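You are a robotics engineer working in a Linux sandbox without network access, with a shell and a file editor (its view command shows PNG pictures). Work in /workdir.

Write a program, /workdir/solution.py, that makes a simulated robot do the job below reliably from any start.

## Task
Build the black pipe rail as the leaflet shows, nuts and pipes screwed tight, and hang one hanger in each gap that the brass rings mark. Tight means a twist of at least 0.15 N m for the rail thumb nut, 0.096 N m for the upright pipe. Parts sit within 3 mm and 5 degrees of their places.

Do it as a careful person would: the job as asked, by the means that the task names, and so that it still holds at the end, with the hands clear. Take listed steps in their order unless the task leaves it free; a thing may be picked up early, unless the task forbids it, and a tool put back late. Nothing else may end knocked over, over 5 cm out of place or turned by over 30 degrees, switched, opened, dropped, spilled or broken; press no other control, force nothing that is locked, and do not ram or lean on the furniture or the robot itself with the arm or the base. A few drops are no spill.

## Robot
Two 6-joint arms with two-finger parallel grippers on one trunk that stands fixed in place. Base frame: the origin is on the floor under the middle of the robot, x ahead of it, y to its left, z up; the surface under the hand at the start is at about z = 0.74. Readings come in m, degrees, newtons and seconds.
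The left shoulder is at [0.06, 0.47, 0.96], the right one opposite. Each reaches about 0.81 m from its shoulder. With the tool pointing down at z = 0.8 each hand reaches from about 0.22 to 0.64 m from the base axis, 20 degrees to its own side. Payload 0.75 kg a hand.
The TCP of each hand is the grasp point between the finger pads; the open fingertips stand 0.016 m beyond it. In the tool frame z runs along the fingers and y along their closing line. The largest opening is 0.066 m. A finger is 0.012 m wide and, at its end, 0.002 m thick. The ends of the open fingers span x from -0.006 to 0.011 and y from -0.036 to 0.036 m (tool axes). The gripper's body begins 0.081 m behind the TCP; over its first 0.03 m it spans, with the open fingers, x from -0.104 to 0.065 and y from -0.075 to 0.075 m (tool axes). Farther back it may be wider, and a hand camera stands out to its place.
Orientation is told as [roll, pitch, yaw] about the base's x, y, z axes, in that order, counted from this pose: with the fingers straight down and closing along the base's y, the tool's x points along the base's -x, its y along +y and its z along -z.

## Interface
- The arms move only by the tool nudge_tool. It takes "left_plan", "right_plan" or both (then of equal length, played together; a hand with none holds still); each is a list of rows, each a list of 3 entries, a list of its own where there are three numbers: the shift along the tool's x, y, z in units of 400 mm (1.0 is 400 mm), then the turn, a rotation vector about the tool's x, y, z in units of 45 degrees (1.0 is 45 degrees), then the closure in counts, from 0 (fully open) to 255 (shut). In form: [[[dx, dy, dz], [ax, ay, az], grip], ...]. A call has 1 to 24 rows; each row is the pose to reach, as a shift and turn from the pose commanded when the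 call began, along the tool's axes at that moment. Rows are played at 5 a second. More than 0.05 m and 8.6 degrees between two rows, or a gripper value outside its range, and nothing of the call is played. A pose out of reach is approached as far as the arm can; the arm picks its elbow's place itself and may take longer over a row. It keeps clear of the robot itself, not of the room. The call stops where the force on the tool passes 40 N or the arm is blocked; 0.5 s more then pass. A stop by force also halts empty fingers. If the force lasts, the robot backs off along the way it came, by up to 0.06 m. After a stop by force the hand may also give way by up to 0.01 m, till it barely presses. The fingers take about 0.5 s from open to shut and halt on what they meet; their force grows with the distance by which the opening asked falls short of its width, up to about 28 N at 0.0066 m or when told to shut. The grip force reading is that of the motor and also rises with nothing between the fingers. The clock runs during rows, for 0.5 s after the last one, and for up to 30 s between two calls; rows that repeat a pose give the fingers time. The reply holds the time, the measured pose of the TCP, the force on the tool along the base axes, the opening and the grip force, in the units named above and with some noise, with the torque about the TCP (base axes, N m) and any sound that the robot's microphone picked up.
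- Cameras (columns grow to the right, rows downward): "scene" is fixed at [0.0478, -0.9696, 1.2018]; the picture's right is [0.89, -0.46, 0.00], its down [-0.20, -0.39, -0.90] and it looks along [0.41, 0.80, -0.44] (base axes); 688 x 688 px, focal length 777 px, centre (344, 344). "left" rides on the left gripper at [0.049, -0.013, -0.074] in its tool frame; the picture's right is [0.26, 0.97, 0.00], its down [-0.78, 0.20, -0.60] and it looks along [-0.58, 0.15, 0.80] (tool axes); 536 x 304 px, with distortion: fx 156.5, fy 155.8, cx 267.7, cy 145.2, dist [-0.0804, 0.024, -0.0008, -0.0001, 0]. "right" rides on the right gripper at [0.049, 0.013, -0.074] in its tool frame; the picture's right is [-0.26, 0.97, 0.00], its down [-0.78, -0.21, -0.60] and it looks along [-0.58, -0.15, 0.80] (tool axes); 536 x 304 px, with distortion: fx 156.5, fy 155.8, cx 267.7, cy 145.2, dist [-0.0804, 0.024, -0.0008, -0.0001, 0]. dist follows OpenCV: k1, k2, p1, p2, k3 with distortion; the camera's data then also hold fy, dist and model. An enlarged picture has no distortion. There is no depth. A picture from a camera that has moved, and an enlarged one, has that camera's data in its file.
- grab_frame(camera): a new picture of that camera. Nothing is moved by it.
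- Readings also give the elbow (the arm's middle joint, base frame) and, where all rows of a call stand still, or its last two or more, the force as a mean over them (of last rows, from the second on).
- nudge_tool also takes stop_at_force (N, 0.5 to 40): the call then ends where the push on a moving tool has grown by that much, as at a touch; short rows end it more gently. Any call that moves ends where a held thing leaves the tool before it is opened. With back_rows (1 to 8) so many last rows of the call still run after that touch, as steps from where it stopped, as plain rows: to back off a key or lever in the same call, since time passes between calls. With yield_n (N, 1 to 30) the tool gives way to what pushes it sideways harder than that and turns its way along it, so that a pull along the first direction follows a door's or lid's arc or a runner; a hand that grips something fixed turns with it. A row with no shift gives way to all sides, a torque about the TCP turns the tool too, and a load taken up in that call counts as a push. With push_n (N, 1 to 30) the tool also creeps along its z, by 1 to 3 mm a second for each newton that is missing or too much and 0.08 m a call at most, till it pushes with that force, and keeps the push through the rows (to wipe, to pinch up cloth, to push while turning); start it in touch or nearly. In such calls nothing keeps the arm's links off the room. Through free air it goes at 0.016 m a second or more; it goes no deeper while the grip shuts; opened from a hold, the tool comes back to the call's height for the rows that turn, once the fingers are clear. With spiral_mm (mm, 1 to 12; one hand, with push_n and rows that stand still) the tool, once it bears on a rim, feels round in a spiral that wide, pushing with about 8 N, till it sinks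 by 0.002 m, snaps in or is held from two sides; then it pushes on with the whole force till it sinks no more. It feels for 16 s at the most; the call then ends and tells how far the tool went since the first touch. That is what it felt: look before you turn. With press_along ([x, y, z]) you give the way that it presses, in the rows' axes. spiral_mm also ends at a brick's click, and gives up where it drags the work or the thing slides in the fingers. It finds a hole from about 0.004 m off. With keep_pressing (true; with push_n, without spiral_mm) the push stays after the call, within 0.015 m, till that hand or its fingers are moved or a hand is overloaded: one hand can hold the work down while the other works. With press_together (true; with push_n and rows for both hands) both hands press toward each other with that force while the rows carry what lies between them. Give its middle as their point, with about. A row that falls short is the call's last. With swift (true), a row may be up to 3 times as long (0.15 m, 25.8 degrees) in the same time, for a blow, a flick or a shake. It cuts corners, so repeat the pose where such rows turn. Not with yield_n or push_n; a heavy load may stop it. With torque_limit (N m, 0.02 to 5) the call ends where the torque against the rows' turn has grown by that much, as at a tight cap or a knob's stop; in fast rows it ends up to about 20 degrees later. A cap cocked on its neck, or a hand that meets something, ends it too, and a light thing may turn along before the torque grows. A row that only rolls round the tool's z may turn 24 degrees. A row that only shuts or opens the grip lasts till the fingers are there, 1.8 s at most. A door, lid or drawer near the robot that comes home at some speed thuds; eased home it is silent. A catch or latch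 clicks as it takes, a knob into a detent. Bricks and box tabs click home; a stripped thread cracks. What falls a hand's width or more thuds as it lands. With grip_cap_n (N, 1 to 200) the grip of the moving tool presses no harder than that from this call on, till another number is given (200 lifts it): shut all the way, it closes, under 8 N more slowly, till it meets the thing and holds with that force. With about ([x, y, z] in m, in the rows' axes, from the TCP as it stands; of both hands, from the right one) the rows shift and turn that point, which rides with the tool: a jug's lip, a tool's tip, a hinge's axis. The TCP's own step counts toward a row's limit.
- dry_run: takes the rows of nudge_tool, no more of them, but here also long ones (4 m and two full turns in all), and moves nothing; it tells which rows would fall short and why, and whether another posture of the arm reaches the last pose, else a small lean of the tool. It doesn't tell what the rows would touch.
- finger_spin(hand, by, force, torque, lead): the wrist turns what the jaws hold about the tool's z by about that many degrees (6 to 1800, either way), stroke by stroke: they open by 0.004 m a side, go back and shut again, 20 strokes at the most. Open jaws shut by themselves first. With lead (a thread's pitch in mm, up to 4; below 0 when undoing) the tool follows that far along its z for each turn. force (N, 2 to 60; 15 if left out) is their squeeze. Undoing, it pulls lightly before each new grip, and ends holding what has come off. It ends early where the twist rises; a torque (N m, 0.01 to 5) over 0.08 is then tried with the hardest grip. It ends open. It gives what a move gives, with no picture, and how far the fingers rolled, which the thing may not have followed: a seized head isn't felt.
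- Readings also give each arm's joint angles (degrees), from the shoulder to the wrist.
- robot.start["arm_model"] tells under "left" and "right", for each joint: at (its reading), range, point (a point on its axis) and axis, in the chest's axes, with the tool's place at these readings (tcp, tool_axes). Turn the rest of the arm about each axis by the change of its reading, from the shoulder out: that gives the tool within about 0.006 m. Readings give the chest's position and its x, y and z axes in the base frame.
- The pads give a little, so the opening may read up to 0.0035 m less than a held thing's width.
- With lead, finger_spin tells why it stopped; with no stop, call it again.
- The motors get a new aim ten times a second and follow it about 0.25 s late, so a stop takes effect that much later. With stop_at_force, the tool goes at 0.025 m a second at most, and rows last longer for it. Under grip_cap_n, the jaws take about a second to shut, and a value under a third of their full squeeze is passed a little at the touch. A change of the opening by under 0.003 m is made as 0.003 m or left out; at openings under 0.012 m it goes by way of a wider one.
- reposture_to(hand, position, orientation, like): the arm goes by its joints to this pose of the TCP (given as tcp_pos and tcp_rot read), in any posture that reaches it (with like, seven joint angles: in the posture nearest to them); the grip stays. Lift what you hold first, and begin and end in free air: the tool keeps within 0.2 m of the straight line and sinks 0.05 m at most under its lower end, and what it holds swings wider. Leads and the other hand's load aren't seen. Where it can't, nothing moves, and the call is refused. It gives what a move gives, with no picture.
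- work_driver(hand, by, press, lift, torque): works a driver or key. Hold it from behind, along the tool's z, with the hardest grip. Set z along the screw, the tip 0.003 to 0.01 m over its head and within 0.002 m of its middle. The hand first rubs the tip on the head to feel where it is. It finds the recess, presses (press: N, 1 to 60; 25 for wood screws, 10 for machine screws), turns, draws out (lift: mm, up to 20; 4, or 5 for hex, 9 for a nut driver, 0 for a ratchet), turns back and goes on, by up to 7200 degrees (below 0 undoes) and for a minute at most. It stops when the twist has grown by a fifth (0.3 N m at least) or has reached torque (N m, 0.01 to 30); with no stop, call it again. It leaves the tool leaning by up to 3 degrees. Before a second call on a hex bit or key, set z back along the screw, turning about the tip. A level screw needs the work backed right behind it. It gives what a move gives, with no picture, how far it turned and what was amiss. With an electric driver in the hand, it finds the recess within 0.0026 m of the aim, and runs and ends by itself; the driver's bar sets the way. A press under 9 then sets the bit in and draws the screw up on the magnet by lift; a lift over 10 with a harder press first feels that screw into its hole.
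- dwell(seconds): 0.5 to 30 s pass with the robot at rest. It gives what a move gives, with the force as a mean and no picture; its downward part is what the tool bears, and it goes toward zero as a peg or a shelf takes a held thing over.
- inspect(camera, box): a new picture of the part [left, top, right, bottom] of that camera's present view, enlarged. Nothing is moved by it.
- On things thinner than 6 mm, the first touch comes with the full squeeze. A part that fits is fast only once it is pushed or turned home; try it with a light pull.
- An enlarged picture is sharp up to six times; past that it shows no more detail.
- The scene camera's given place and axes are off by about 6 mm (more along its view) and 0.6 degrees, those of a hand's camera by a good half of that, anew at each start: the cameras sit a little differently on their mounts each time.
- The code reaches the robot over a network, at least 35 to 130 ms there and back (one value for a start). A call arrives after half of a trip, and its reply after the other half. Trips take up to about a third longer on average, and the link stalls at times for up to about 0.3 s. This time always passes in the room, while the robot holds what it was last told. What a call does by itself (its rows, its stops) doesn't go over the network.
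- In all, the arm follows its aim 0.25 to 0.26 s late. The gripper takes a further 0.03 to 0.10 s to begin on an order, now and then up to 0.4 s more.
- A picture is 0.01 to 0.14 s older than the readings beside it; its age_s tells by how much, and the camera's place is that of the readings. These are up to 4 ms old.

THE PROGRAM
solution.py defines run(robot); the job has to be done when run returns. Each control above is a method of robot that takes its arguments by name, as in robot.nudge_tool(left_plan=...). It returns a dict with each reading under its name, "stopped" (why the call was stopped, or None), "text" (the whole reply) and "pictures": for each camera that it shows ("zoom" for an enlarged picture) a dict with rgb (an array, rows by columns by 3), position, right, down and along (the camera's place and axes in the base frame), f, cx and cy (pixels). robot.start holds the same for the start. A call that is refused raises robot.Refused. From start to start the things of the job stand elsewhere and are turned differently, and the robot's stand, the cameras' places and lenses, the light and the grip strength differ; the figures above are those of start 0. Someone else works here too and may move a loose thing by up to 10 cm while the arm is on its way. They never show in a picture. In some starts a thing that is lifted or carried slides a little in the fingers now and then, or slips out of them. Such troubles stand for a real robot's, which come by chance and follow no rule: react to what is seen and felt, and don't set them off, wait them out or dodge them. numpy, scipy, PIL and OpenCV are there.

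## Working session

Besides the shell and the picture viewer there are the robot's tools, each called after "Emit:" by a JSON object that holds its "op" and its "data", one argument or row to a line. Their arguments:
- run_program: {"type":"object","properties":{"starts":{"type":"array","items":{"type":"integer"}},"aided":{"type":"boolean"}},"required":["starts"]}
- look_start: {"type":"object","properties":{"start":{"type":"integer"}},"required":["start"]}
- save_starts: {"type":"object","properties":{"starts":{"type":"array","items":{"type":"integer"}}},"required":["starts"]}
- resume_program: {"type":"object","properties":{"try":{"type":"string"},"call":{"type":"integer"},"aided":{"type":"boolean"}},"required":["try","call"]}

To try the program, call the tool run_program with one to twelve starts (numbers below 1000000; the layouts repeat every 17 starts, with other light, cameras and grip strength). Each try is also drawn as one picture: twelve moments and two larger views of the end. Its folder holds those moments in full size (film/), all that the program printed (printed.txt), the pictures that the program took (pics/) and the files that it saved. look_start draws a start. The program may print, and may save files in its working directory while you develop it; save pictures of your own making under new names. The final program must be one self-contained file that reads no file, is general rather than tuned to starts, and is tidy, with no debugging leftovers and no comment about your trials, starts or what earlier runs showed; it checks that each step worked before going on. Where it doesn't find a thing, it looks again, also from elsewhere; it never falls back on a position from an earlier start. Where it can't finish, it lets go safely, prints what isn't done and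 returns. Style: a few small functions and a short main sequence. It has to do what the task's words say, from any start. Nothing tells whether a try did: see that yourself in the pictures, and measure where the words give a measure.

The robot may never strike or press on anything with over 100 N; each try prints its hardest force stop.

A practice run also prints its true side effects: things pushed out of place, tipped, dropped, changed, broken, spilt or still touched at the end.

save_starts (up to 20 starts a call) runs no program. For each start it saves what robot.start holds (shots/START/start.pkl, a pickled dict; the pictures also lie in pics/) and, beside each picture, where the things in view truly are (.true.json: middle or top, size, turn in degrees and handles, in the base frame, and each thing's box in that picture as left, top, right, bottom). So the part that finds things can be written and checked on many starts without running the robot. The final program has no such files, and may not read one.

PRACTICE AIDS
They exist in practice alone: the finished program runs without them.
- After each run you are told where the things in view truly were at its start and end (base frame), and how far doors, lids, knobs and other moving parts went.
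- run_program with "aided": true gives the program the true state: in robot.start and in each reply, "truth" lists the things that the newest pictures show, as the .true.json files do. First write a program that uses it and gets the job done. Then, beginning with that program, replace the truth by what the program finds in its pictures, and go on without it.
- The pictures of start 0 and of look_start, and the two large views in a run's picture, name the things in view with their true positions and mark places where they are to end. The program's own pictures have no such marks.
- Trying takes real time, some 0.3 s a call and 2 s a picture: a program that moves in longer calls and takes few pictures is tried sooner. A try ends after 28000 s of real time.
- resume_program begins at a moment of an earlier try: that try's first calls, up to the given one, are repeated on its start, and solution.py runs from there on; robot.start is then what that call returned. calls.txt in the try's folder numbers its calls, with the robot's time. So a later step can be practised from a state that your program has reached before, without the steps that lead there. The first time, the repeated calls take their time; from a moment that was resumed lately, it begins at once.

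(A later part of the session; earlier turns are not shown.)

View /workdir/tmp/a.png

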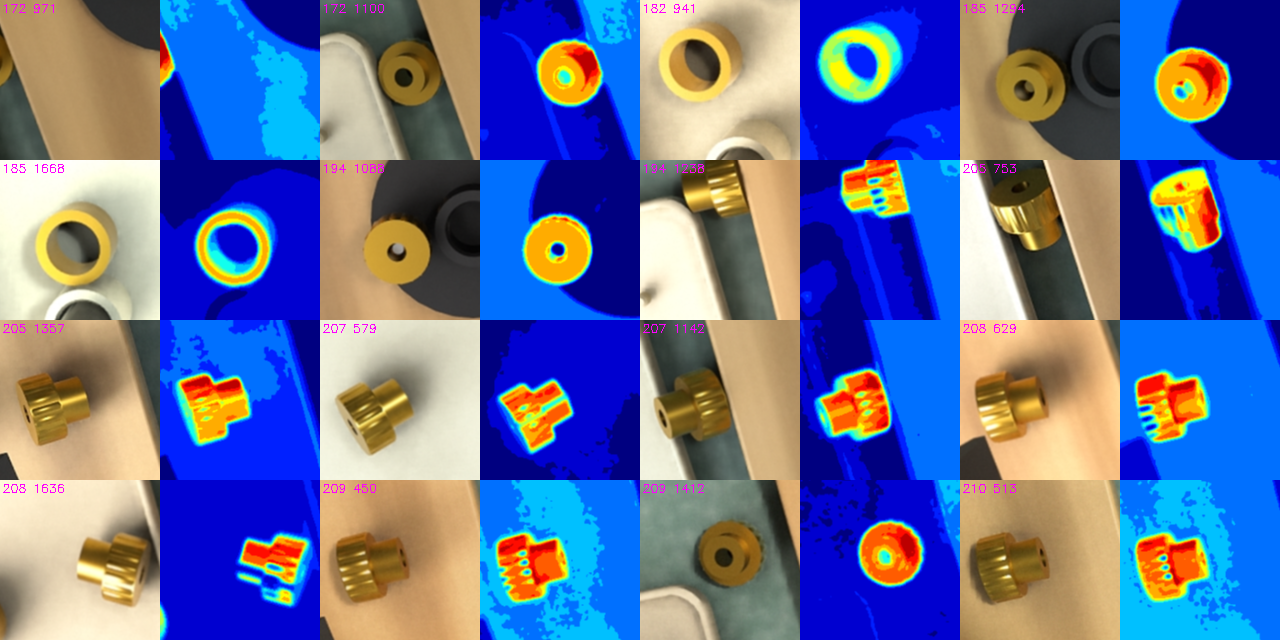

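```bash
cd /workdir/dev; wc -l *.py | tail -70 | head -80; cat geo.py parts.py
```

```text
    61 parts.py
    11 pic.py
     9 plot.py
     5 r1.py
    34 rec.py
   280 see.py
   212 see_old.py
     7 showlog.py
    17 showplan.py
    24 simslide.py
     2 sub.py
    15 sum.py
    16 t1.py
    22 t10.py
    30 t11.py
    10 t12.py
    13 t13.py
     7 t14.py
    16 t15.py
    33 t16.py
     6 t17.py
    10 t18.py
     6 t19.py
    13 t2.py
    28 t20.py
    13 t21.py
    16 t22.py
    16 t23.py
     7 t24.py
    16 t25.py
    17 t26.py
    23 t27.py
     7 t28.py
     9 t29.py
    13 t3.py
     6 t30.py
    12 t31.py
     8 t32.py
    14 t33.py
    21 t34.py
    19 t35.py
    22 t36.py
    30 t37.py
    13 t38.py
    16 t39.py
    21 t4.py
    27 t40.py
    15 t41.py
    13 t42.py
    12 t43.py
    21 t44.py
    10 t45.py
    15 t5.py
    23 t6.py
    12 t7.py
    13 t8.py
     9 t9.py
   510 task.py
    12 v1.py
    13 v2.py
    12 v3.py
    21 v4.py
     7 v5.py
    14 v6.py
    32 v7.py
    18 v8.py
     5 v9.py
    12 views.py
    57 vis0.py
  3610 total
from collections import Counter, namedtuple

import cv2
import numpy as np
from numpy.linalg import inv, norm
from scipy.spatial import ConvexHull
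from scipy.spatial.distance import cdist
from scipy.spatial.transform import Rotation

MM = 0.001
DEG = np.pi / 180


# ---------------------------------------------------------------- poses

def pose(x=0.0, y=0.0, z=0.0, roll=0.0, pitch=0.0, yaw=0.0):
    """A 4 x 4 pose from metres and degrees about the fixed x, y and z axes."""
    T = np.eye(4)
    T[:3, :3] = Rotation.from_euler("xyz", [roll, pitch, yaw], degrees=True).as_matrix()
    T[:3, 3] = x, y, z
    return T


def from_vector(v):
    """A pose from a shift and a rotation vector."""
    T = np.eye(4)
    T[:3, :3] = cv2.Rodrigues(np.array(v[3:], float))[0]
    T[:3, 3] = v[:3]
    return T


def to_vector(T):
    return np.r_[T[:3, 3], Rotation.from_matrix(T[:3, :3]).as_rotvec()]


def apply(T, points):
    return np.asarray(points) @ T[:3, :3].T + T[:3, 3]


def unit(v):
    return v / (norm(v, axis=-1, keepdims=True) + 1e-12)


def yaw_of(T):
    return np.arctan2(T[1, 0], T[0, 0]) / DEG


def level(T):
    return pose(*T[:3, 3], yaw=yaw_of(T))


def above(T, mm):
    return pose(z=mm * MM) @ T


DOWN = pose(pitch=180)


# ---------------------------------------------------------------- shapes

class Shape:
    """Edges, rods whose outline depends on the eye, and convex solids that hide things.

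    An edge is a point, its tangent and, if it shows only against the background, the normals of its two faces."""

    def __init__(self, edges=(), rods=(), solids=()):
        self.edges = np.reshape(edges, (-1, 4, 3))
        self.rods = list(rods)
        self.solids = list(solids)

    def __add__(self, other):
        return Shape(np.r_[self.edges, other.edges], self.rods + other.rods, self.solids + other.solids)

    def at(self, T):
        edges = self.edges @ T[:3, :3].T + np.outer([1, 0, 0, 0], T[:3, 3])
        return Shape(edges, [(apply(T, axis), r) for axis, r in self.rods], [planes @ inv(T) for planes in self.solids])

    def outline(self, eye):
        """All edge points and tangents for an eye, hidden ones included."""
        edges = [self.edges[((eye - self.edges[:, :1]) * self.edges[:, 2:]).sum(2).prod(1) <= 0, :2]]
        for axis, r in self.rods:
            along = unit(axis[-1] - axis[0])
            out = eye - axis[0] - (eye - axis[0]) @ along * along
            c = min(r / norm(out), 1.0)
            for side in (1, -1):
                rim = r * (c * unit(out) + side * np.sqrt(1 - c * c) * np.cross(along, unit(out)))
                edges.append(np.stack([axis + rim, np.broadcast_to(along, axis.shape)], 1))
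        edges = np.concatenate(edges)
        return edges[:, 0], edges[:, 1]

    def points(self):
        """Points all over the shape."""
        return self.outline(np.array([1.0, 1.0, 9.0]))[0]

    def distance(self, points):
        """How near the nearest of the points comes to the solids."""
        return min((points @ planes[:, :3].T + planes[:, 3]).max(1).min() for planes in self.solids)

    def hides(self, points, eye):
        """Which of the points lie behind one of the solids."""
        hidden = np.zeros(len(points), bool)
        rays = unit(eye - points)
        for planes in self.solids:
            depth = points @ planes[:, :3].T + planes[:, 3] + 0.1 * MM
            slope = rays @ planes[:, :3].T + 1e-12
            enter = np.where(slope < 0, -depth / slope, 0).max(1)
            leave = np.where(slope > 0, -depth / slope, np.inf).min(1)
            hidden |= np.minimum(leave, norm(eye - points, axis=1)) > np.maximum(enter, 0)
        return hidden


def solid(corners):
    return Shape(solids=[np.unique(ConvexHull(np.array(corners) * MM).equations.round(9), axis=0)])


def line(*corners, step=3, face=0):
    """Straight edges through the corners; like all shapes, given in mm. They may run round a face that looks up (1) or down (-1)."""
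    edges = []
    for a, b in zip(np.array(corners[:-1], float), np.array(corners[1:], float)):
        n = max(round(norm(b - a) / step), 1)
        normals = (0, 0, face), np.cross(b - a, (0, 0, face))
        edges += [(MM * (a + (b - a) * (k + 0.5) / n), unit(b - a), *normals) for k in range(n)]
    return Shape(edges)


def circle(r, z, x=0, y=0, n=48):
    a = np.arange(n) * 2 * np.pi / n
    c, s = np.cos(a), np.sin(a)
    return Shape(np.stack([MM * np.c_[x + r * c, y + r * s, z + 0 * c], np.c_[-s, c, 0 * c], *np.zeros((2, n, 3))], 1))


def rod(r, z0, z1, x=0, y=0, n=10):
    """An upright cylinder without its rims."""
    axis = MM * np.c_[np.full(n, x), np.full(n, y), z0 + (z1 - z0) * (np.arange(n) + 0.5) / n]
    return Shape(rods=[(axis, r * MM)]) + solid([p for z in (z0, z1) for p in circle(r, z, x, y, 24).edges[:, 0] / MM])


def plank(length, width, thickness, step):
    """A board with its top at z = 0 and the edges of that top."""
    top = [(length / 2 * i, width / 2 * j, 0) for i, j in ((1, 1), (-1, 1), (-1, -1), (1, -1), (1, 1))]
    return line(*top, step=step, face=1) + solid(top + [(x, y, -thickness) for x, y, _ in top])


def strip(right, left, thickness):
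    """A flat strip about z = 0 between two chains of corners."""
    edges = [line(*[(x, y, face * thickness / 2) for x, y in chain[::face]], face=face)
             for chain in (right, left[::-1]) for face in (1, -1)]
    return join(edges + [solid([(x, y, z * thickness / 2) for x, y in right[k:k + 2] + left[k:k + 2] for z in (1, -1)])
                         for k in range(len(right) - 1)])


def join(shapes):
    return sum(shapes, Shape())


# ---------------------------------------------------------------- pictures

class Picture:
    """An undistorted picture, the camera's pose, and what stands in its way (in the camera's frame)."""

    def __init__(self, shot, camera, screen=Shape()):
        self.rgb, self.camera, self.screen = shot["rgb"], camera, screen
        self.f, self.centre = shot["f"], np.array([shot["cx"], shot["cy"]]) - 0.5
        r, g, b = cv2.split(cv2.GaussianBlur(self.rgb.astype(np.float32), (0, 0), 0.8))
        grey = 0.3 * r + 0.59 * g + 0.11 * b
        colour = cv2.merge([grey, 1.5 * (r - g), 0.75 * ((r + g) / 2 - b)])
        scale = 8 * (cv2.dilate(grey, np.ones((9, 9))) + 30)[..., None]
        gx, gy = cv2.Sobel(colour, -1, 1, 0) / scale, cv2.Sobel(colour, -1, 0, 1) / scale
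        self.tensor = cv2.merge([(gx * gx).sum(2), (gx * gy).sum(2), (gy * gy).sum(2)])

    def pixels(self, points):
        local = (points - self.camera[:3, 3]) @ self.camera[:3, :3]
        return self.centre + self.f * local[..., :2] / np.maximum(local[..., 2:], 1e-4)

    def normals(self, points, tangents):
        t = unit(self.pixels(points + 0.1 * MM * tangents) - self.pixels(points))
        return np.stack([t[..., 1], -t[..., 0]], -1)

    def shows(self, points):
        uv = self.pixels(points)
        seen = ((uv > 2) & (uv < np.array(self.rgb.shape[1::-1]) - 3)).all(1)
        seen[seen] = ~self.screen.hides(apply(inv(self.camera), points[seen]), np.zeros(3))
        return seen

    def edges(self, shape, T):
        """The shape's edge points and tangents, in its own frame, that show with the shape at T."""
        eye = apply(inv(T), self.camera[:3, 3])
        points, tangents = shape.outline(eye)
        seen = self.shows(apply(T, points))
        seen[seen] = ~shape.hides(points[seen], eye)
        return points[seen], tangents[seen]

    def contrast(self, uv, n):
        """How strong an edge with the normal n is at the pixels uv."""
        xx, xy, yy = np.moveaxis(cv2.remap(self.tensor, uv.astype(np.float32), None, cv2.INTER_LINEAR), -1, 0)
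        across = xx * n[..., 0] ** 2 + 2 * xy * n[..., 0] * n[..., 1] + yy * n[..., 1] ** 2
        return np.sqrt(np.maximum(across - 3 * (xx + yy - across), 0))

    def nearest_edges(self, uv, n, reach):
        """The offset along n of the best edge near each pixel, and its weight."""
        d = np.arange(-reach - 1, reach + 1.1, 0.5)
        s = self.contrast(uv[:, None] + d[:, None] * n[:, None], n[:, None])
        before, here, after = s[:, :-2], s[:, 1:-1], s[:, 2:]
        weight = ((here > before) & (here >= after)) * edge_worth(here)
        best = np.arange(len(uv)), (weight * np.exp(-(d[1:-1] / reach) ** 2)).argmax(1)
        bend = np.minimum(before[best] - 2 * here[best] + after[best], -1e-9)
        return d[1:-1][best[1]] + np.clip(0.25 * (before[best] - after[best]) / bend, -0.5, 0.5), weight[best]


def edge_worth(contrast):
    return contrast ** 2 / (contrast ** 2 + 0.03 ** 2)


def match(picture, shape, T, reach):
    """Pairs the shape's edge points with edges of the picture: points, pixels, normals and weights."""
    points, tangents = picture.edges(shape, T)
    if not len(points):
        return points, np.zeros((0, 2)), np.zeros((0, 2)), np.zeros(0)
    uv, n = picture.pixels(apply(T, points)), picture.normals(apply(T, points), tangents @ T[:3, :3].T)
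    offset, weight = picture.nearest_edges(uv, n, reach)
    return points, uv + offset[:, None] * n, n, weight


def adjust(misses, weights, x, spread, reach):
    """Robust least squares of the pixel misses(x), with x held near zero by its spread. Gives x and its covariance."""
    for _ in range(3):
        r = misses(x)
        J = np.array([(misses(x + 1e-3 * step) - r) / 1e-3 for step in np.diag(spread)]).T
        w = 0.5 * weights / (1 + (3 * r / reach) ** 2) ** 2
        information = J.T @ (J * w[:, None]) + np.eye(len(x))
        x = x - spread * np.linalg.solve(information, J.T @ (w * r) + x / spread)
    return x, inv(information) * np.outer(spread, spread)


def refine(pictures, shape, guess, spread, reaches=(6, 4, 3, 2, 2)):
    """The pose near the guess at which the shape's edges lie on those of the pictures, and the share that do."""
    x, spread = np.zeros(6), np.array(spread) * np.repeat([MM, DEG], 3)
    for reach in reaches:
        pairs = [match(picture, shape, guess @ from_vector(x), reach) for picture in pictures]
        weights = np.concatenate([pair[3] for pair in pairs])

        def misses(x):
            T = guess @ from_vector(x)
            return np.concatenate([((picture.pixels(apply(T, points)) - uv) * n).sum(1)
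                                   for picture, (points, uv, n, _) in zip(pictures, pairs)])
        x, _ = adjust(misses, weights, x, spread, reach)
    return guess @ from_vector(x), (weights * (abs(misses(x)) < 1.2)).sum() / max(len(weights), 20)


def scores(picture, shape, T, shifts):
    """How well the shape fits the picture at T plus each of the shifts."""
    points, tangents = picture.edges(shape, T)
    if len(points) < 10:
        return np.zeros(len(shifts))
    points, tangents = apply(T, points), tangents @ T[:3, :3].T
    n = picture.normals(points, tangents)
    return np.concatenate([edge_worth(picture.contrast(picture.pixels(points + some[:, None]), n)).sum(1)
                           for some in np.array_split(shifts, len(shifts) // 4000 + 1)])


def search(pictures, shape, guess, span, turns=(0,), step=None):
    """The best pose on a grid of shifts within span (mm along the guess's axes) and of turns about its z."""
    step = step or max(1.5 * norm(p.camera[:3, 3] - guess[:3, 3]) / p.f / MM for p in pictures)
    grid = np.meshgrid(*[np.arange(-(s // step), s // step + 1) * step * MM for s in span])
    shifts = np.stack(grid, -1).reshape(-1, 3) @ guess[:3, :3].T
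    table = np.array([sum(scores(p, shape, guess @ pose(yaw=turn), shifts) for p in pictures) for turn in turns])
    turn, shift = np.unravel_index(table.argmax(), table.shape)
    return pose(*shifts[shift]) @ guess @ pose(yaw=turns[turn])
from geo import *

# ---------------------------------------------------------------- the parts, each with its origin under its middle

TABLE = 0.74
TRAY = 0.744
TRAY_RIM = 0.753
BOARD = 0.021
SEAT = 0.0012
THREAD = 0.0045
POST = 0.125
STUD = 0.028


def finger(side, gap):
    """One finger in the tool frame: the edges near its tip and its bulk."""
    def out(points):
        return [(x, side * (y + gap / 2 / MM), z) for x, y, z in points]
    blade = [(9.2, -0.3, 17), (-2.3, -0.3, 17), (9.2, 3, 17), (-2.3, 3, 17), (20, 4, -36), (20, 26, -36),
             (-29, 6, -58), (-29, 34, -58)]
    root = [(x, y, z) for x, z in ((20, -36), (29, -48), (29, -58), (24, -80), (-29, -80), (-29, -58)) for y in (6, 35)]
    edges = line(*out([(8.2, 0, 16), (-1.6, 0, 16), (-14.3, 3.4, -20)]), step=2) + line(*out([(8.2, 2.3, 16), (15.6, 17.5, -20)]))
    return edges, solid(out(blade)) + solid(out(root))


def fingers(gap):
    return finger(1, gap)[1] + finger(-1, gap)[1]


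def stud(x, y):
    return rod(3, 0, 20, x, y, n=8) + circle(2, 22.2, x, y, n=12)


PLANK = plank(339.4, 139.4, 20, step=6)
BASE = PLANK + join(stud(x, y) for x in (-125, 125) for y in (-28, 28))
FLANGE = (circle(38, 0) + circle(38, 5) + rod(38, 0, 5, n=2) + rod(13.9, 5, 17, n=4) + circle(13.9, 17, n=32)
          + circle(10.15, 17, n=32) + circle(3.55, 5, 0, 28, n=20) + circle(3.55, 5, 0, -28, n=20))
NUT = (circle(11.6, 21) + circle(3.3, 21, n=24) + rod(11.6, 10, 21, n=5) + circle(11.6, 10, n=32) + rod(7.9, 0, 10, n=4)
       + circle(7.9, 0, n=20) + circle(3.3, 0, n=12))
COLLAR = circle(12.85, 20) + circle(9.2, 20) + rod(12.85, 0, 20) + circle(12.85, 0, n=32)
PIPE = rod(8.4, 1.5, 148, n=30) + circle(6.9, 150, n=32) + circle(8.4, 1.5, n=20)
BRACE = (plank(295.7, 44, 10, step=5) + circle(9.6, 0, 125) + circle(9.6, 0, -125)).at(pose(z=10 * MM))
SHAPES = {"flange": FLANGE, "nut": NUT, "pipe": PIPE, "collar": COLLAR, "brace": BRACE}
PALM = solid([(x, y, z) for x in (-104, 65) for y in (-75, 75) for z in (-81, -300)])
CAMERA = solid([(x, y, z) for x in (25, 75) for y in (-38, 38) for z in (-62, -100)])


def band(r, z0, z1, x=0):
    return rod(r, z0, z1, x, n=(z1 - z0 + 1) // 2) + circle(r, z0, x, n=24) + circle(r, z1, x, n=24)


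RINGS = join(band(10.3, z - 1, z + 1) for z in range(-64, 65, 32))
TUBE = rod(8.4, -98, 98, n=50) + RINGS + join(band(13, z, z + 6) for z in (-104, 98)) + rod(11.4, -117, -104) + rod(11.4, 104, 117)
RAIL = TUBE.at(pose(z=28 * MM, pitch=90)) + band(13.8, 0, 14, 125) + band(13.8, 0, 14, -125)

ARC = np.linspace(-38, 180, 11) * DEG
BOW = strip([(-5, 49), (-69, 21), (-75, 14), (-75, 0), (75, 0), (75, 14), (69, 21), (5, 49)],
            [(0, 41), (-66, 14), (-68, 12), (-68, 6), (68, 6), (68, 12), (66, 14), (0, 41)], 5)
HOOK = strip([(5, 49), (3, 59.5), *zip(18 * np.cos(ARC), 87 + 18 * np.sin(ARC))],
             [(-5, 49), (-3, 63), *zip(12.5 * np.cos(ARC), 87 + 12.5 * np.sin(ARC))], 5)
HANGER = (BOW + HOOK).at(pose(roll=90))
```

```bash
cd /workdir/dev; cat arm.py see.py
```

```text
from parts import *

# ---------------------------------------------------------------- an arm

OPEN = 66
JOINTS = [0, 1, 3, 4, 5, 6]
PLAY = np.array([0.27, 0.72, 0.5, 0.14, 0.17, 0.36])   # degrees that a joint's aim leads it by, for its friction
SAG = np.array([0, 0.115, 0.1, 0, 0, 0])               # degrees a joint gives for each N m of the arm's weight
ERROR_SPREAD = np.r_[[3, 1, 1, 4, 3, 4], [4 * MM] * 3, [0.35 * DEG] * 3]
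Load = namedtuple("Load", "name held width home")


class Trouble(Exception):
    """A step did not work."""


def camera_pose(shot):
    T = pose(*shot["position"])
    T[:3, :3] = Rotation.from_matrix(np.array([shot["right"], shot["down"], shot["along"]]).T).as_matrix()
    return T


class Arm:
    """An arm with its camera. Poses are true ones: the joints' and the camera mount's errors are taken out."""

    def __init__(self, robot, side):
        self.robot, self.side = robot, side
        model, chest = robot.start["arm_model"][side], np.array(robot.start["chest position"])
        self.axes = unit(np.array(model["axis"])[JOINTS])
        self.pivots = np.array(model["point"])[JOINTS] + chest
        self.limits = np.array(model["range"])[JOINTS]
        self.rest = np.array(model["at"])[JOINTS]
        self.rest_tool = pose(*(model["tcp"] + chest))
        self.rest_tool[:3, :3] = Rotation.from_matrix(np.array(model["tool_axes"]).T).as_matrix()
        self.lens = robot.start["pictures"][side]
        self.mount = inv(self.rest_tool) @ camera_pose(self.lens)
        self.mount[:3, 3] = 0.0486, np.copysign(0.0129, self.mount[1, 3]), -0.074
        self.lens_offset = self.lens["position"] - (self.rest_tool @ self.mount)[:3, 3]
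        self.errors = np.zeros(12)
        self.angles, self.slack, self.closure, self.still, self.load = self.rest.copy(), np.zeros(6), 0, True, None
        self.note(robot.start)

    # kinematics

    def chain(self, angles):
        """The tool's pose, and the joints' axes and pivots."""
        T, axes, pivots = np.eye(4), [], []
        for axis, pivot, turn in zip(self.axes, self.pivots, (angles - self.rest) * DEG):
            axes.append(T[:3, :3] @ axis)
            pivots.append(apply(T, pivot))
            joint = from_vector(np.r_[0, 0, 0, axis * turn])
            joint[:3, 3] = pivot - joint[:3, :3] @ pivot
            T = T @ joint
        return T @ self.rest_tool, np.array(axes), np.array(pivots)

    def solve(self, goal, angles):
        """The joint angles near the given ones that bring the tool to the goal, or None."""
        for _ in range(40):
            T, axes, pivots = self.chain(angles)
            miss = np.r_[goal[:3, 3] - T[:3, 3], to_vector(goal @ inv(T))[3:]]
            if abs(miss).max() < 1e-6:
                return angles
            step = np.linalg.lstsq(np.c_[np.cross(axes, T[:3, 3] - pivots), axes].T, miss, rcond=None)[0] / DEG
            angles = (angles + step * min(1, 25 / abs(step).max()) + 180) % 360 - 180
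            angles[2] = max(angles[2], 5)
        return None

    def angles_for(self, goal, near=None):
        """The readings at which the tool truly is at the goal, or None."""
        if near is None:
            near = np.array([self.heading(apply(goal, (0, 0, -0.2))) * self.axes[0, 2], 30, 80, 0, 60, 0])
            near[5] = yaw_of(inv(self.chain(near)[0]) @ goal) * np.sign(self.axes[5] @ self.rest_tool[:3, 2])
        angles = self.solve(goal, near + self.errors[:6])
        if angles is not None and angles[4] < 0:
            angles = self.solve(goal, angles * (1, 1, 1, 1, -1, 1) + (0, 0, 0, 180, 0, 180) + 0.01)
        if angles is not None and (abs(angles - self.errors[:6] - self.limits.mean(1)) < np.ptp(self.limits, axis=1) / 2 - 2).all():
            return angles - self.errors[:6]
        return None

    def reaching(self, goal, near=None):
        angles = self.angles_for(goal, near)
        if angles is None:
            raise Trouble(f"the {self.side} hand does not reach {goal[:3, 3].round(3)}")
        return angles

    def sag(self, angles):
        T, axes, pivots = self.chain(angles)
        weights = [((pivots[1] + pivots[2]) / 2, 7.8), ((pivots[2] + pivots[4]) / 2, 8.8), (apply(T, [0, 0, -0.12]), 7.8)]
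        moments = [sum(np.cross(p - pivots[j], [0, 0, -w]) @ axes[j] for p, w in weights[j - 1:]) for j in (1, 2)]
        return SAG * np.r_[0, moments, 0, 0, 0]

    @property
    def tool(self):
        return self.chain(self.angles + self.errors[:6])[0]

    def camera(self, angles, errors):
        return self.chain(angles + errors[:6])[0] @ from_vector(errors[6:]) @ self.mount

    # readings

    def note(self, reply):
        self.reply, self.gap = reply, reply[self.side + "_finger_gap"]
        self.force, self.twist = np.array(reply[self.side + "_force"]), reply[self.side + "_moment"][2]
        read = pose(*reply[self.side + "_tcp_pos"], *reply[self.side + "_tcp_rot"]) @ DOWN
        self.note_pose(read, np.array(reply[self.side + "_joint angles"])[JOINTS])

    def note_pose(self, read, rough):
        fine = self.solve(read, rough)
        angles = rough if fine is None or abs(fine - rough).max() > 1 else fine
        self.slack = self.slack - (angles - self.angles)
        self.angles = angles

    def settle(self):
        if not self.still:
            self.note(self.robot.dwell(seconds=0.5))
            self.still = True

    def look(self, points=None, margin=10 * MM, load=Shape()):
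        """A picture of these points and a margin round them, or of the whole view; load is what the hand holds."""
        self.settle()
        box = [0, 0, *self.lens["rgb"].shape[1::-1]]
        if points is not None:
            local = apply(inv(self.camera(self.angles, self.errors)), np.reshape(points, (-1, 3)))
            local[:, 2] = np.maximum(local[:, 2], 0.4 * norm(local, axis=1))
            uv = cv2.projectPoints(local, np.zeros(3), np.zeros(3), np.diag([1.0, 1, 1]), np.array(self.lens["dist"]))[0]
            uv = uv[:, 0] * self.lens["f"] + [self.lens["cx"], self.lens["cy"]]
            half = np.maximum(np.ptp(uv, axis=0) / 2 + margin * self.lens["f"] / local[:, 2].min(), 26)
            half = np.minimum(half, np.array(box[2:]) / 2)
            middle = np.clip((uv.min(0) + uv.max(0)) / 2, half, box[2:] - half)
            box = [int(v) for v in np.r_[middle - half, middle + half]]
        shot = self.robot.inspect(camera=self.side, box=box)["pictures"]["zoom"]
        self.note_pose(pose(*-self.lens_offset) @ camera_pose(shot) @ inv(self.mount), self.angles)
        screen = (fingers(self.gap) + load).at(inv(from_vector(self.errors[6:]) @ self.mount))
        picture = Picture(shot, self.camera(self.angles, self.errors), screen)
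        picture.angles = self.angles
        return picture

    # motion

    def rows(self, aims):
        """The rows that give the joints these aims, less their sag."""
        poses = [self.chain(aim - self.sag(aim))[0] for aim in [self.angles + self.slack] + aims]
        steps = [to_vector(inv(poses[0]) @ T) for T in poses[1:]]
        return [[list(step[:3] / 0.4), list(step[3:] / DEG / 45), self.closure] for step in steps]

    def clears_body(self, goal):
        """Whether the robot lets the tool come down to the goal."""
        aims = list(np.linspace(self.angles, self.reaching(above(goal, 40)), 5)[1:]) + [self.reaching(above(goal, -3))]
        short_rows = self.robot.dry_run(**{self.side + "_plan": self.rows(aims)})["text"].split("(")[0]
        return str(len(aims)) not in short_rows

    def play(self, aims, may_stop=False, **options):
        """Takes the joints through these aims, to the first one in as many rows as it needs. Tells whether it was stopped."""
        shift, turn, _ = self.rows(aims[:1])[0]
        n = int(max(norm(shift) / 0.1, norm(turn) / 0.16)) + 1
        aims = list(np.linspace(self.angles + self.slack, aims[0], n + 1)[1:-1]) + aims
        reply = self.robot.nudge_tool(**{self.side + "_plan": self.rows(aims)}, **options)
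        self.slack, self.still = aims[-1] - self.angles, False
        self.note(reply)
        if "commanded pose is now the measured one" in reply["text"] or "push_n" in options:
            self.slack = self.sag(self.angles)
        excess = self.slack - np.clip(self.slack, -PLAY, PLAY)
        self.slack -= excess if "out of reach" in reply["text"] else 0.15 * np.clip(excess, -1, 1)
        if reply["stopped"] and not may_stop:
            raise Trouble(reply["stopped"].split(";")[0])
        return bool(reply["stopped"])

    def follow(self, path, **options):
        """Moves through the joint angles of the path; each joint's aim leads it by its play."""
        for first in range(0, len(path), 20):
            aims, here, slack = [], self.angles, np.clip(self.slack, -PLAY, PLAY)
            for angles in path[first:first + 20]:
                slack = np.clip(slack + 2 * PLAY * (angles - here) / 0.15, -PLAY, PLAY)
                aims.append(angles + slack)
                here = angles
            if self.play(aims, **options):
                return

    def path_to(self, goal, step=30 * MM):
        """Joint angles along the straight line to the goal."""
        start, end, path = self.tool[:3, 3], self.reaching(goal), []
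        turns = [self.chain(self.angles + (end - self.angles) * k / 8)[0] for k in range(9)]
        turn = 8 * max(norm(to_vector(inv(a) @ b)[3:]) for a, b in zip(turns, turns[1:])) / DEG
        n = int(max(norm(goal[:3, 3] - start) / step, turn / min(6.5, step / MM / 2))) + 1
        for share in np.arange(1, n + 1) / n:
            rough = self.angles + (end - self.angles) * share
            T = self.chain(rough + self.errors[:6])[0]
            T[:3, 3] = start + (goal[:3, 3] - start) * share
            angles = self.angles_for(T, rough)
            path.append(rough if angles is None else angles)
        return path

    def move(self, goal, step=30 * MM):
        self.follow(self.path_to(goal, step))

    def drawn_in(self, T):
        """The pose, moved toward the shoulder as far as is needed to reach it."""
        wrist = apply(T, [0, 0, -0.2]) - self.pivots[1]
        over = max(norm(wrist[:2]) - np.sqrt(0.595 ** 2 - wrist[2] ** 2), 0)
        return pose(*-over * unit(wrist[:2])) @ T

    def travel(self, goal, height):
        """Goes up to that height, where the wrist may have to stand upright, then across and down to the goal."""
        for T in (self.tool, goal):
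            if T[2, 3] < height - 5 * MM:
                T = self.drawn_in(pose(z=height - T[2, 3]) @ T)
                self.move(T if self.angles_for(T) is not None else self.drawn_in(level(T @ DOWN) @ DOWN))
        self.move(goal)

    def heading(self, point):
        return np.arctan2(*(point[:2] - self.pivots[0, :2])[::-1]) / DEG

    def miss(self, goal):
        """How far the tool is off the goal: across and up in mm, and turned in degrees."""
        shift = (goal[:3, 3] - self.tool[:3, 3]) / MM
        return np.array([norm(shift[:2]), abs(shift[2]), norm(to_vector(inv(self.tool) @ goal)[3:]) / DEG])

    def arrive(self, goal, within=(0.7, 1.0, 0.8)):
        """Comes to the goal from above, briskly and with every joint moving, again and again until it is that near."""
        end = self.reaching(goal)
        away = self.reaching(above(goal, 18), end) - end
        away += np.copysign(0.9, away)
        self.move(self.chain(end + away + self.errors[:6])[0])
        aim = end - np.copysign(PLAY, away)
        for k in range(12):
            self.play([aim + away] * 3 + [aim + away / 2, aim])
            if (self.miss(goal) < within).all():
                return
            if k > 2 and self.miss(goal)[:2].max() > 10:
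                raise Trouble(f"the {self.side} hand is held up")
            aim = self.angles + self.slack + (end - self.angles) * max(1 / (k + 1), 0.4)

    def step(self, goal, leading=1):
        """Shifts the aim by what the tool is off a near goal. Joints that are not leading drop their lead and creep no further."""
        self.play([self.reaching(goal, self.angles) + self.slack * leading])

    def trace(self, goals):
        """Steps through the poses, each time making up for the last miss. Tells whether it kept to them."""
        for goal in goals:
            for _ in range(4):
                self.step(goal)
                if self.miss(goal)[:2].max() < 1.8:
                    break
            print(' %.1f,%.1f'%tuple(self.miss(goal)[:2]),end='')  #D
            if self.miss(goal)[:2].max() > 5:
                return False
        return True

    def roll(self, turn, pace=21, **options):
        """Turns the last joint alone. Tells whether something stopped it."""
        n = int(abs(turn) / pace) + 1
        aims = [self.angles + self.slack + np.r_[0, 0, 0, 0, 0, turn * (k + 1) / n] for k in range(n)]
        return self.play(aims, may_stop=True, **options)

    def grip(self, mm, leading=1):
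        """Opens or shuts the fingers to this gap. Gives the gap that they come to."""
        self.closure = int(np.clip(255 * (1 - mm / 64.8), 0, 255))
        self.play([self.angles + self.slack * leading] * 2, may_stop=True)
        return self.gap / MM
from arm import *

# ---------------------------------------------------------------- finding things

def SEEN(arm,*a): getattr(arm.robot,'seen',lambda *a:0)(*a)  #D
CELL = 2 * MM
AREA = np.stack(np.meshgrid(np.arange(0.16, 0.70, CELL), np.arange(-0.70, 0.50, CELL), indexing="ij"), -1)


def top_view(picture, z):
    """What the picture shows on the level z of the work area, as multiples of the table's colour; NaN where unseen."""
    points = np.dstack([AREA, np.full(AREA.shape[:2], z)])
    colours = cv2.remap(picture.rgb, picture.pixels(points).astype(np.float32), None, cv2.INTER_LINEAR) + 4.0
    seen = picture.shows(points.reshape(-1, 3)).reshape(AREA.shape[:2])
    green = (colours[..., 1] - colours[..., 0])[seen]
    table = np.median(colours[seen][green >= np.percentile(green, 85)], axis=0)
    return np.where(seen[..., None], colours / table, np.nan)


def warmth(colours):
    return (colours[..., 0] - colours[..., 2]) / (colours[..., 0] + colours[..., 2])


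def oak(colours):
    return np.clip((warmth(colours) - 0.21) / 0.05, -1, 1)


def brass(colours):
    return np.maximum(warmth(colours) - 0.25, 0) / 0.15


def black(colours):
    return np.clip((0.6 - colours.max(-1)) / 0.15, -1, 1)


def bare(colours):
    return (colours[..., 0] < 1.07 * colours[..., 1]) & (colours[..., 1] > 0.45)


def lying(length, radius, pitch=90):
    return pose(-length / 2 * MM, 0, radius * MM, pitch=pitch)


# A look is a patch of colour and the parts that it may be, each with the way that it rests and the turns to try.
# A part counts as found with the least share of its edges, if it comes out no further than play off the floor.
Look = namedtuple("Look", "cue floor heights size yaws least parts play", defaults=[[], 0.012])
ANY_WAY, ROUND, UPRIGHT = range(-90, 90, 5), range(0, 360, 15), pose()
BASE_LOOK = Look(oak, TABLE + BOARD, [0], (0.34, 0.14), ANY_WAY, 0.75)
RAIL_LOOK = Look(black, TRAY, [0.028], (0.27, 0.018), ANY_WAY, 0.45)
STANDING = [Look(oak, TRAY + 0.014, [0.01], (0.296, 0.044), ANY_WAY, 0.8, [("brace", UPRIGHT, (-2, 0, 2))]),
            Look(black, TRAY, [0.005], (0.066, 0.066), [0], 0.6, [("flange", UPRIGHT, ANY_WAY)]),
            Look(black, TRAY, [0.035, 0.09, 0.145], (0.014, 0.014), [0], 0.6, [("pipe", UPRIGHT, [0])], 0.006),
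            Look(brass, TRAY, [0.013], (0.02, 0.02), [0], 0.7, [("collar", UPRIGHT, [0]), ("nut", UPRIGHT, [0])])]
FALLEN = [STANDING[0]._replace(floor=TRAY + 0.007, least=0.55),
          Look(black, TRAY, [0.012], (0.066, 0.066), [0], 0.5, [("flange", UPRIGHT, ANY_WAY)]
               + [("flange", pose(z=0.01, pitch=18) @ pose(yaw=yaw), ROUND) for yaw in range(0, 180, 30)]),
          Look(black, TRAY, [0.008], (0.15, 0.017), ANY_WAY, 0.6, [("pipe", lying(150, 8.4), range(-4, 5, 2))]),
          Look(brass, TRAY, [0.013], (0.02, 0.02), [0], 0.44, STANDING[3].parts
               + [("nut", pose(z=21 * MM, roll=180), [0]), ("nut", lying(21, 11.6), ROUND), ("nut", lying(20, 7.4, 70), ROUND),
                  ("collar", lying(20, 12.85), ROUND)], 0.007)]


def beyond_box(points, length, width):
    return np.maximum(abs(points[..., 0]) - length / 2, abs(points[..., 1]) - width / 2)


def cells_in(T):
    """The cells of the work area in the frame T."""
    return (AREA - T[:2, 3]) @ T[:2, :2]


def box_sums(values, length, width, yaw):
    """For each cell, the sum of the values under a box round it, in square metres."""
    n = int(np.hypot(length, width) / 2 / CELL)
    near = np.dstack(np.mgrid[-n:n + 1, -n:n + 1]) * CELL @ pose(yaw=yaw)[:2, :2]
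    box = np.clip(0.5 - beyond_box(near, length, width) / CELL, 0, 1)
    return cv2.filter2D(values, -1, box * length * width / box.sum(), borderType=cv2.BORDER_REPLICATE)


def standout(values, length, width, yaw, rim=0.024):
    """For each cell, by how much the values under a box exceed those round the box."""
    inner, outer = (box_sums(values, length + more, width + more, yaw) for more in (0, rim))
    return inner / (length * width) - (outer - inner) / (rim * (length + width + rim))


def spots(picture, look, where=True):
    """Yields the rough poses at which a part's colour stands out, the surest first."""
    levels = [np.nan_to_num(look.cue(top_view(picture, look.floor + height))) for height in look.heights]
    table = np.array([np.min([standout(level, *look.size, yaw) for level in levels], axis=0) for yaw in look.yaws]) * where
    while table.max() > 0.6:
        k, i, j = np.unravel_index(table.argmax(), table.shape)
        T = pose(*AREA[i, j], look.floor, yaw=look.yaws[k])
        yield T
        table[:, beyond_box(cells_in(T), *look.size) < look.size[1] / 2] = 0


def spot_base(picture, work=BASE):
    """The base as one picture shows it, or None."""
    for T in spots(picture, BASE_LOOK):
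        T, share = refine([picture], Shape(PLANK.edges, solids=work.solids), T, (15, 15, 15, 3, 3, 3), (12, 8, 6, 4, 3, 2))
        if share > BASE_LOOK.least:
            return T
    return None


def bare_table(pictures):
    return np.any([bare(top_view(picture, TABLE + 3 * MM)) for picture in pictures], axis=0)


def clutter(pictures, base):
    """1 for each cell where no picture shows the bare table or the base, and the x of the table's near edge."""
    table = bare_table(pictures)
    edge = AREA[np.argmax(table[:, abs(AREA[0, :, 1] + 0.15) < 0.15].mean(1) > 0.35), 0, 0]
    free = table | (beyond_box(cells_in(base), 0.352, 0.152) < 0)
    free = np.where(AREA[..., 0] < edge + 3 * CELL, AREA[..., 0] > max(edge - 0.015, 0.205), free)
    return cv2.morphologyEx(1.0 - free, cv2.MORPH_OPEN, np.ones((5, 5))), edge


def hand_pose(x, y, z, yaw=0.0, tilt=0.0, roll=0.0):
    """The fingers point down, tilted away from the camera's side; at yaw 0 they close along y."""
    return pose(x, y, z, roll, -tilt, yaw) @ DOWN


def views_over(arm, base, aside, lean, count=8):
    """Poses within reach, turned in all sorts of ways, with the camera above the base or that far toward the shoulder."""
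    random, views = np.random.default_rng(0), []
    for _ in range(4000):
        leaning = len(views) * 2.4 + random.normal() * 10 * aside
        T = hand_pose(0, 0, 0, random.uniform(-180, 180), lean * np.cos(leaning) - 10, 1.1 * lean * np.sin(leaning))
        eye = apply(base, [random.uniform(-0.12, 0.12), 0, random.uniform(0.25, 0.31)])
        eye[:2] += random.uniform(0.5, 1) * aside * unit(arm.pivots[0, :2] - eye[:2])
        T[:3, 3] = eye - (T @ arm.mount)[:3, 3]
        ends = apply(inv(T @ arm.mount) @ base, [(0.15, 0, 0), (-0.15, 0, 0)])
        in_view = (abs(ends[:, 0]) < 1.2 * ends[:, 2]) & (abs(ends[:, 1] / ends[:, 2] + 0.45) < 0.4)
        angles = arm.angles_for(T) if in_view.any() and T[0, 3] < 0.54 and T[2, 3] > 0.94 + aside / 8 else None
        if angles is not None and angles[2] > 25 and abs(angles[3]) < 60:
            views.append((angles[5], T))
        if len(views) == count:
            break
    return [T for _, T in sorted(views, key=lambda view: view[0])]


def facing(point, eye):
    """A pose at the point whose z looks at the eye."""
    T = pose(*point)
    T[:3, :3] = Rotation.align_vectors([eye - point], [(0, 0, 1)])[0].as_matrix()
    return T


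def sight_ends(arm, work, base):
    """Close pictures of the work's ends, each with the work's pose as the camera has it."""
    whole = arm.look()
    if work is BASE:
        T = spot_base(whole)
    else:
        T = fit([whole], work, base, 50, range(-8, 9, 2), (8, 8, 15, 5, 5, 3), facing(apply(base, (0, 0, 0.04)), whole.camera[:3, 3]))[0]
    points = np.zeros((0, 3)) if T is None else whole.edges(work, T)[0]
    ends = [points[end * points[:, 0] > 0.07] for end in (1, -1)]
    pictures = [arm.look(apply(T, end), 15 * MM) for end in ends if len(end) > 20]
    if not pictures:
        return []
    T, share = refine(pictures, work, T, (8, 8, 8, 3, 3, 2), (10, 6, 4, 3, 2))
    SEEN(arm,pictures[0],work,T,share)  #D
    return [(picture, inv(picture.camera) @ T) for picture in pictures if share > 0.58]


def sight_fingers(arm):
    """A picture of the open fingers, their edges, and the tool's pose as the camera has it."""
    tips = join(finger(side, arm.gap)[0] for side in (1, -1))
    picture = arm.look(apply(arm.tool, [(0, 0.04, 0.02), (0, -0.04, 0.02), (0, 0, -0.02)]))
    picture.screen = Shape()
    T, share = refine([picture], tips, search([picture], tips, arm.tool, (12, 12, 12), step=0.8), (2, 2, 2, 0.3, 0.3, 0.3))
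    SEEN(arm,picture,tips,T,share)  #D
    arm.errors[6:9] += to_vector(inv(T) @ arm.tool)[:3]
    return picture, tips, inv(picture.camera) @ T


def fit_errors(arm, tips, sightings, work, base):
    """Sets the arm's errors so that all pictures agree. Gives the base's pose."""
    pictures = [tips[0]] + [picture for picture, _ in sightings]
    shapes = [tips[1]] + [work] * len(sightings)
    poses = [tips[0].camera @ tips[2]] + [picture.camera @ T for picture, T in sightings]
    poses[1:] = [T @ pose(yaw=180 * (T[:2, 0] @ base[:2, 0] < 0)) for T in poses[1:]]

    def place(x):
        for picture in pictures:
            picture.camera = arm.camera(picture.angles, x[:12])
        return [arm.chain(tips[0].angles + x[:6])[0]] + [base @ pose(*x[12:15], yaw=x[15])] * len(sightings)

    x = np.zeros(16)
    for reaches in ((300, 30, 8), (6,), (4,), (3,)):
        pairs = [match(*triple, reaches[-1]) for triple in zip(pictures, shapes, poses)]
        weights = np.concatenate([pair[3] for pair in pairs])

        def misses(x):
            return np.concatenate([((picture.pixels(apply(T, points)) - uv) * n).sum(1)
                                   for picture, T, (points, uv, n, _) in zip(pictures, place(x), pairs)])
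        for reach in reaches:
            x, cov = adjust(misses, weights, x, np.r_[ERROR_SPREAD, 0.03, 0.03, 1 * MM, 3], reach)
        poses = place(x)
    arm.errors = x[:12]
    e=x[:12].copy(); e[6:]*=np.repeat([1e3,1/DEG],3); print('cal',len(sightings),np.percentile(abs(misses(x))[weights>.5],[50,75,90]).round(2),e.round(2),(x[12:]*[1e3,1e3,1e3,1]).round(1))  #D
    return poses[1]


def calibrate(arm, work, base, aside=0.0, lean=25):
    """Looks at the work from many sides to learn the arm's errors. Gives the base's pose as this arm has it."""
    sightings, tips = [], None
    for view in views_over(arm, base, aside, lean):
        arm.travel(view, 0.94 + aside / 4)
        tips = tips or sight_fingers(arm)
        sightings += sight_ends(arm, work, base)
    if len(sightings) < 7:
        raise Trouble("the base is not seen well")
    return fit_errors(arm, tips, sightings, work, pose(*base[:2, 3], TABLE + BOARD, yaw=yaw_of(base)))


SURVEY = [(0.36, -0.08, 15), (0.36, -0.28, 15), (0.52, -0.24, -30), (0.44, -0.48, -30), (0.36, -0.40, 15),
          (0.24, -0.52, 105), (0.36, -0.52, 105), (0.48, -0.52, 105), (0.40, -0.12, 105)]


def fit(pictures, shape, guess, span, turns=(0,), spread=(5, 5, 5, 3, 3, 4), pivot=None):
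    """The shape's pose within span mm of the guess and the share of its edges found. Span, turns and spread go by the pivot's axes."""
    inner = np.eye(4) if pivot is None else inv(pivot) @ guess
    T = search(pictures, shape.at(inner), guess @ inv(inner), span * np.array([1, 1, 0]), turns)
    T, share = refine(pictures, shape.at(inner), T, spread, (10, 6, 4, 3, 2, 2))
    return T @ inner, share


def sight(arm, shape, guess, span=12, details=None, load=Shape(), **options):
    """Takes a close picture of the shape, or one of each set of points in details, and fits it there."""
    pictures = [arm.look(apply(guess, points), (span + 3) * MM, load) for points in details or [shape.points()]]
    T, share = fit(pictures, shape, guess, span, **options)
    for k,p in enumerate(pictures): SEEN(arm,p,shape,T,share,k+1-len(pictures))  #D
    return T, share


def aboard(base, T, margin=0.0):
    return beyond_box(apply(inv(base), T[:3, 3]), 0.34, 0.14) < margin


def middle_of(name, T):
    return apply(T, SHAPES[name].points().mean(0) * (0, 0, 1))


def inside(shape, name, T):
    return shape.distance(apply(T, [(0, 0, SHAPES[name].points()[:, 2].max() / 2)])) < 4 * MM


def identify(pictures, look, guess):
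    """The part that best fits close pictures of the spot: its share of edges found, its name and its pose."""
    found = []
    for name, rest, turns in look.parts:
        T, share = fit(pictures, SHAPES[name], guess @ rest, 12, turns, (5, 5, 5, 4, 4, 6), guess)
        found.append((share * (abs((T - guess @ rest)[2, 3]) < look.play), name, T))
        if found[-1][0] > 0.75:
            break
    return max(found, key=lambda candidate: candidate[0])


def unknown_spots(picture, look, base, known):
    """Yields the spots near the camera that the shape known() does not account for."""
    eye = picture.camera[:3, 3]
    away = norm(AREA - eye[:2], axis=-1)
    for guess in spots(picture, look, (away < 0.25) & (away > max(look.heights) / 2) & (AREA[..., 0] > 0.2) & (AREA[..., 1] < 0.08)):
        raised = pose(*(base[2, 3] - look.floor) * (eye - guess[:3, 3]) / (eye[2] - look.floor)) @ guess
        guess = raised if aboard(base, raised) and look.cue is not oak else guess
        if not known().hides(apply(guess, [(0, 0, look.heights[0] - 2 * MM)]), eye)[0]:
            yield guess


def find_base(arm, work, guess):
    """Looks for the base from above, first where it was. Of its two like poses, gives the one nearer to the guess."""
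    for x, y, yaw in [(*guess[:2, 3], (yaw_of(guess) + 145) % 180 - 40), (0.38, -0.14, 0), (0.42, -0.16, 105), (0.4, -0.3, 105)]:
        arm.travel(arm.drawn_in(hand_pose(x, y, 1.02, yaw, -5)), 1.02)
        T = spot_base(arm.look(), work)
        if T is not None:
            T = pose(*T[:2, 3], guess[2, 3], yaw=yaw_of(T) + 180 * (T[:2, 0] @ guess[:2, 0] < 0))
            return level(refine([arm.look(apply(T, PLANK.points()))], work, T, (8, 8, 0.5, 0.05, 0.05, 3), (12, 8, 6, 4, 3, 2))[0])
    raise Trouble("the base is not to be seen")
```

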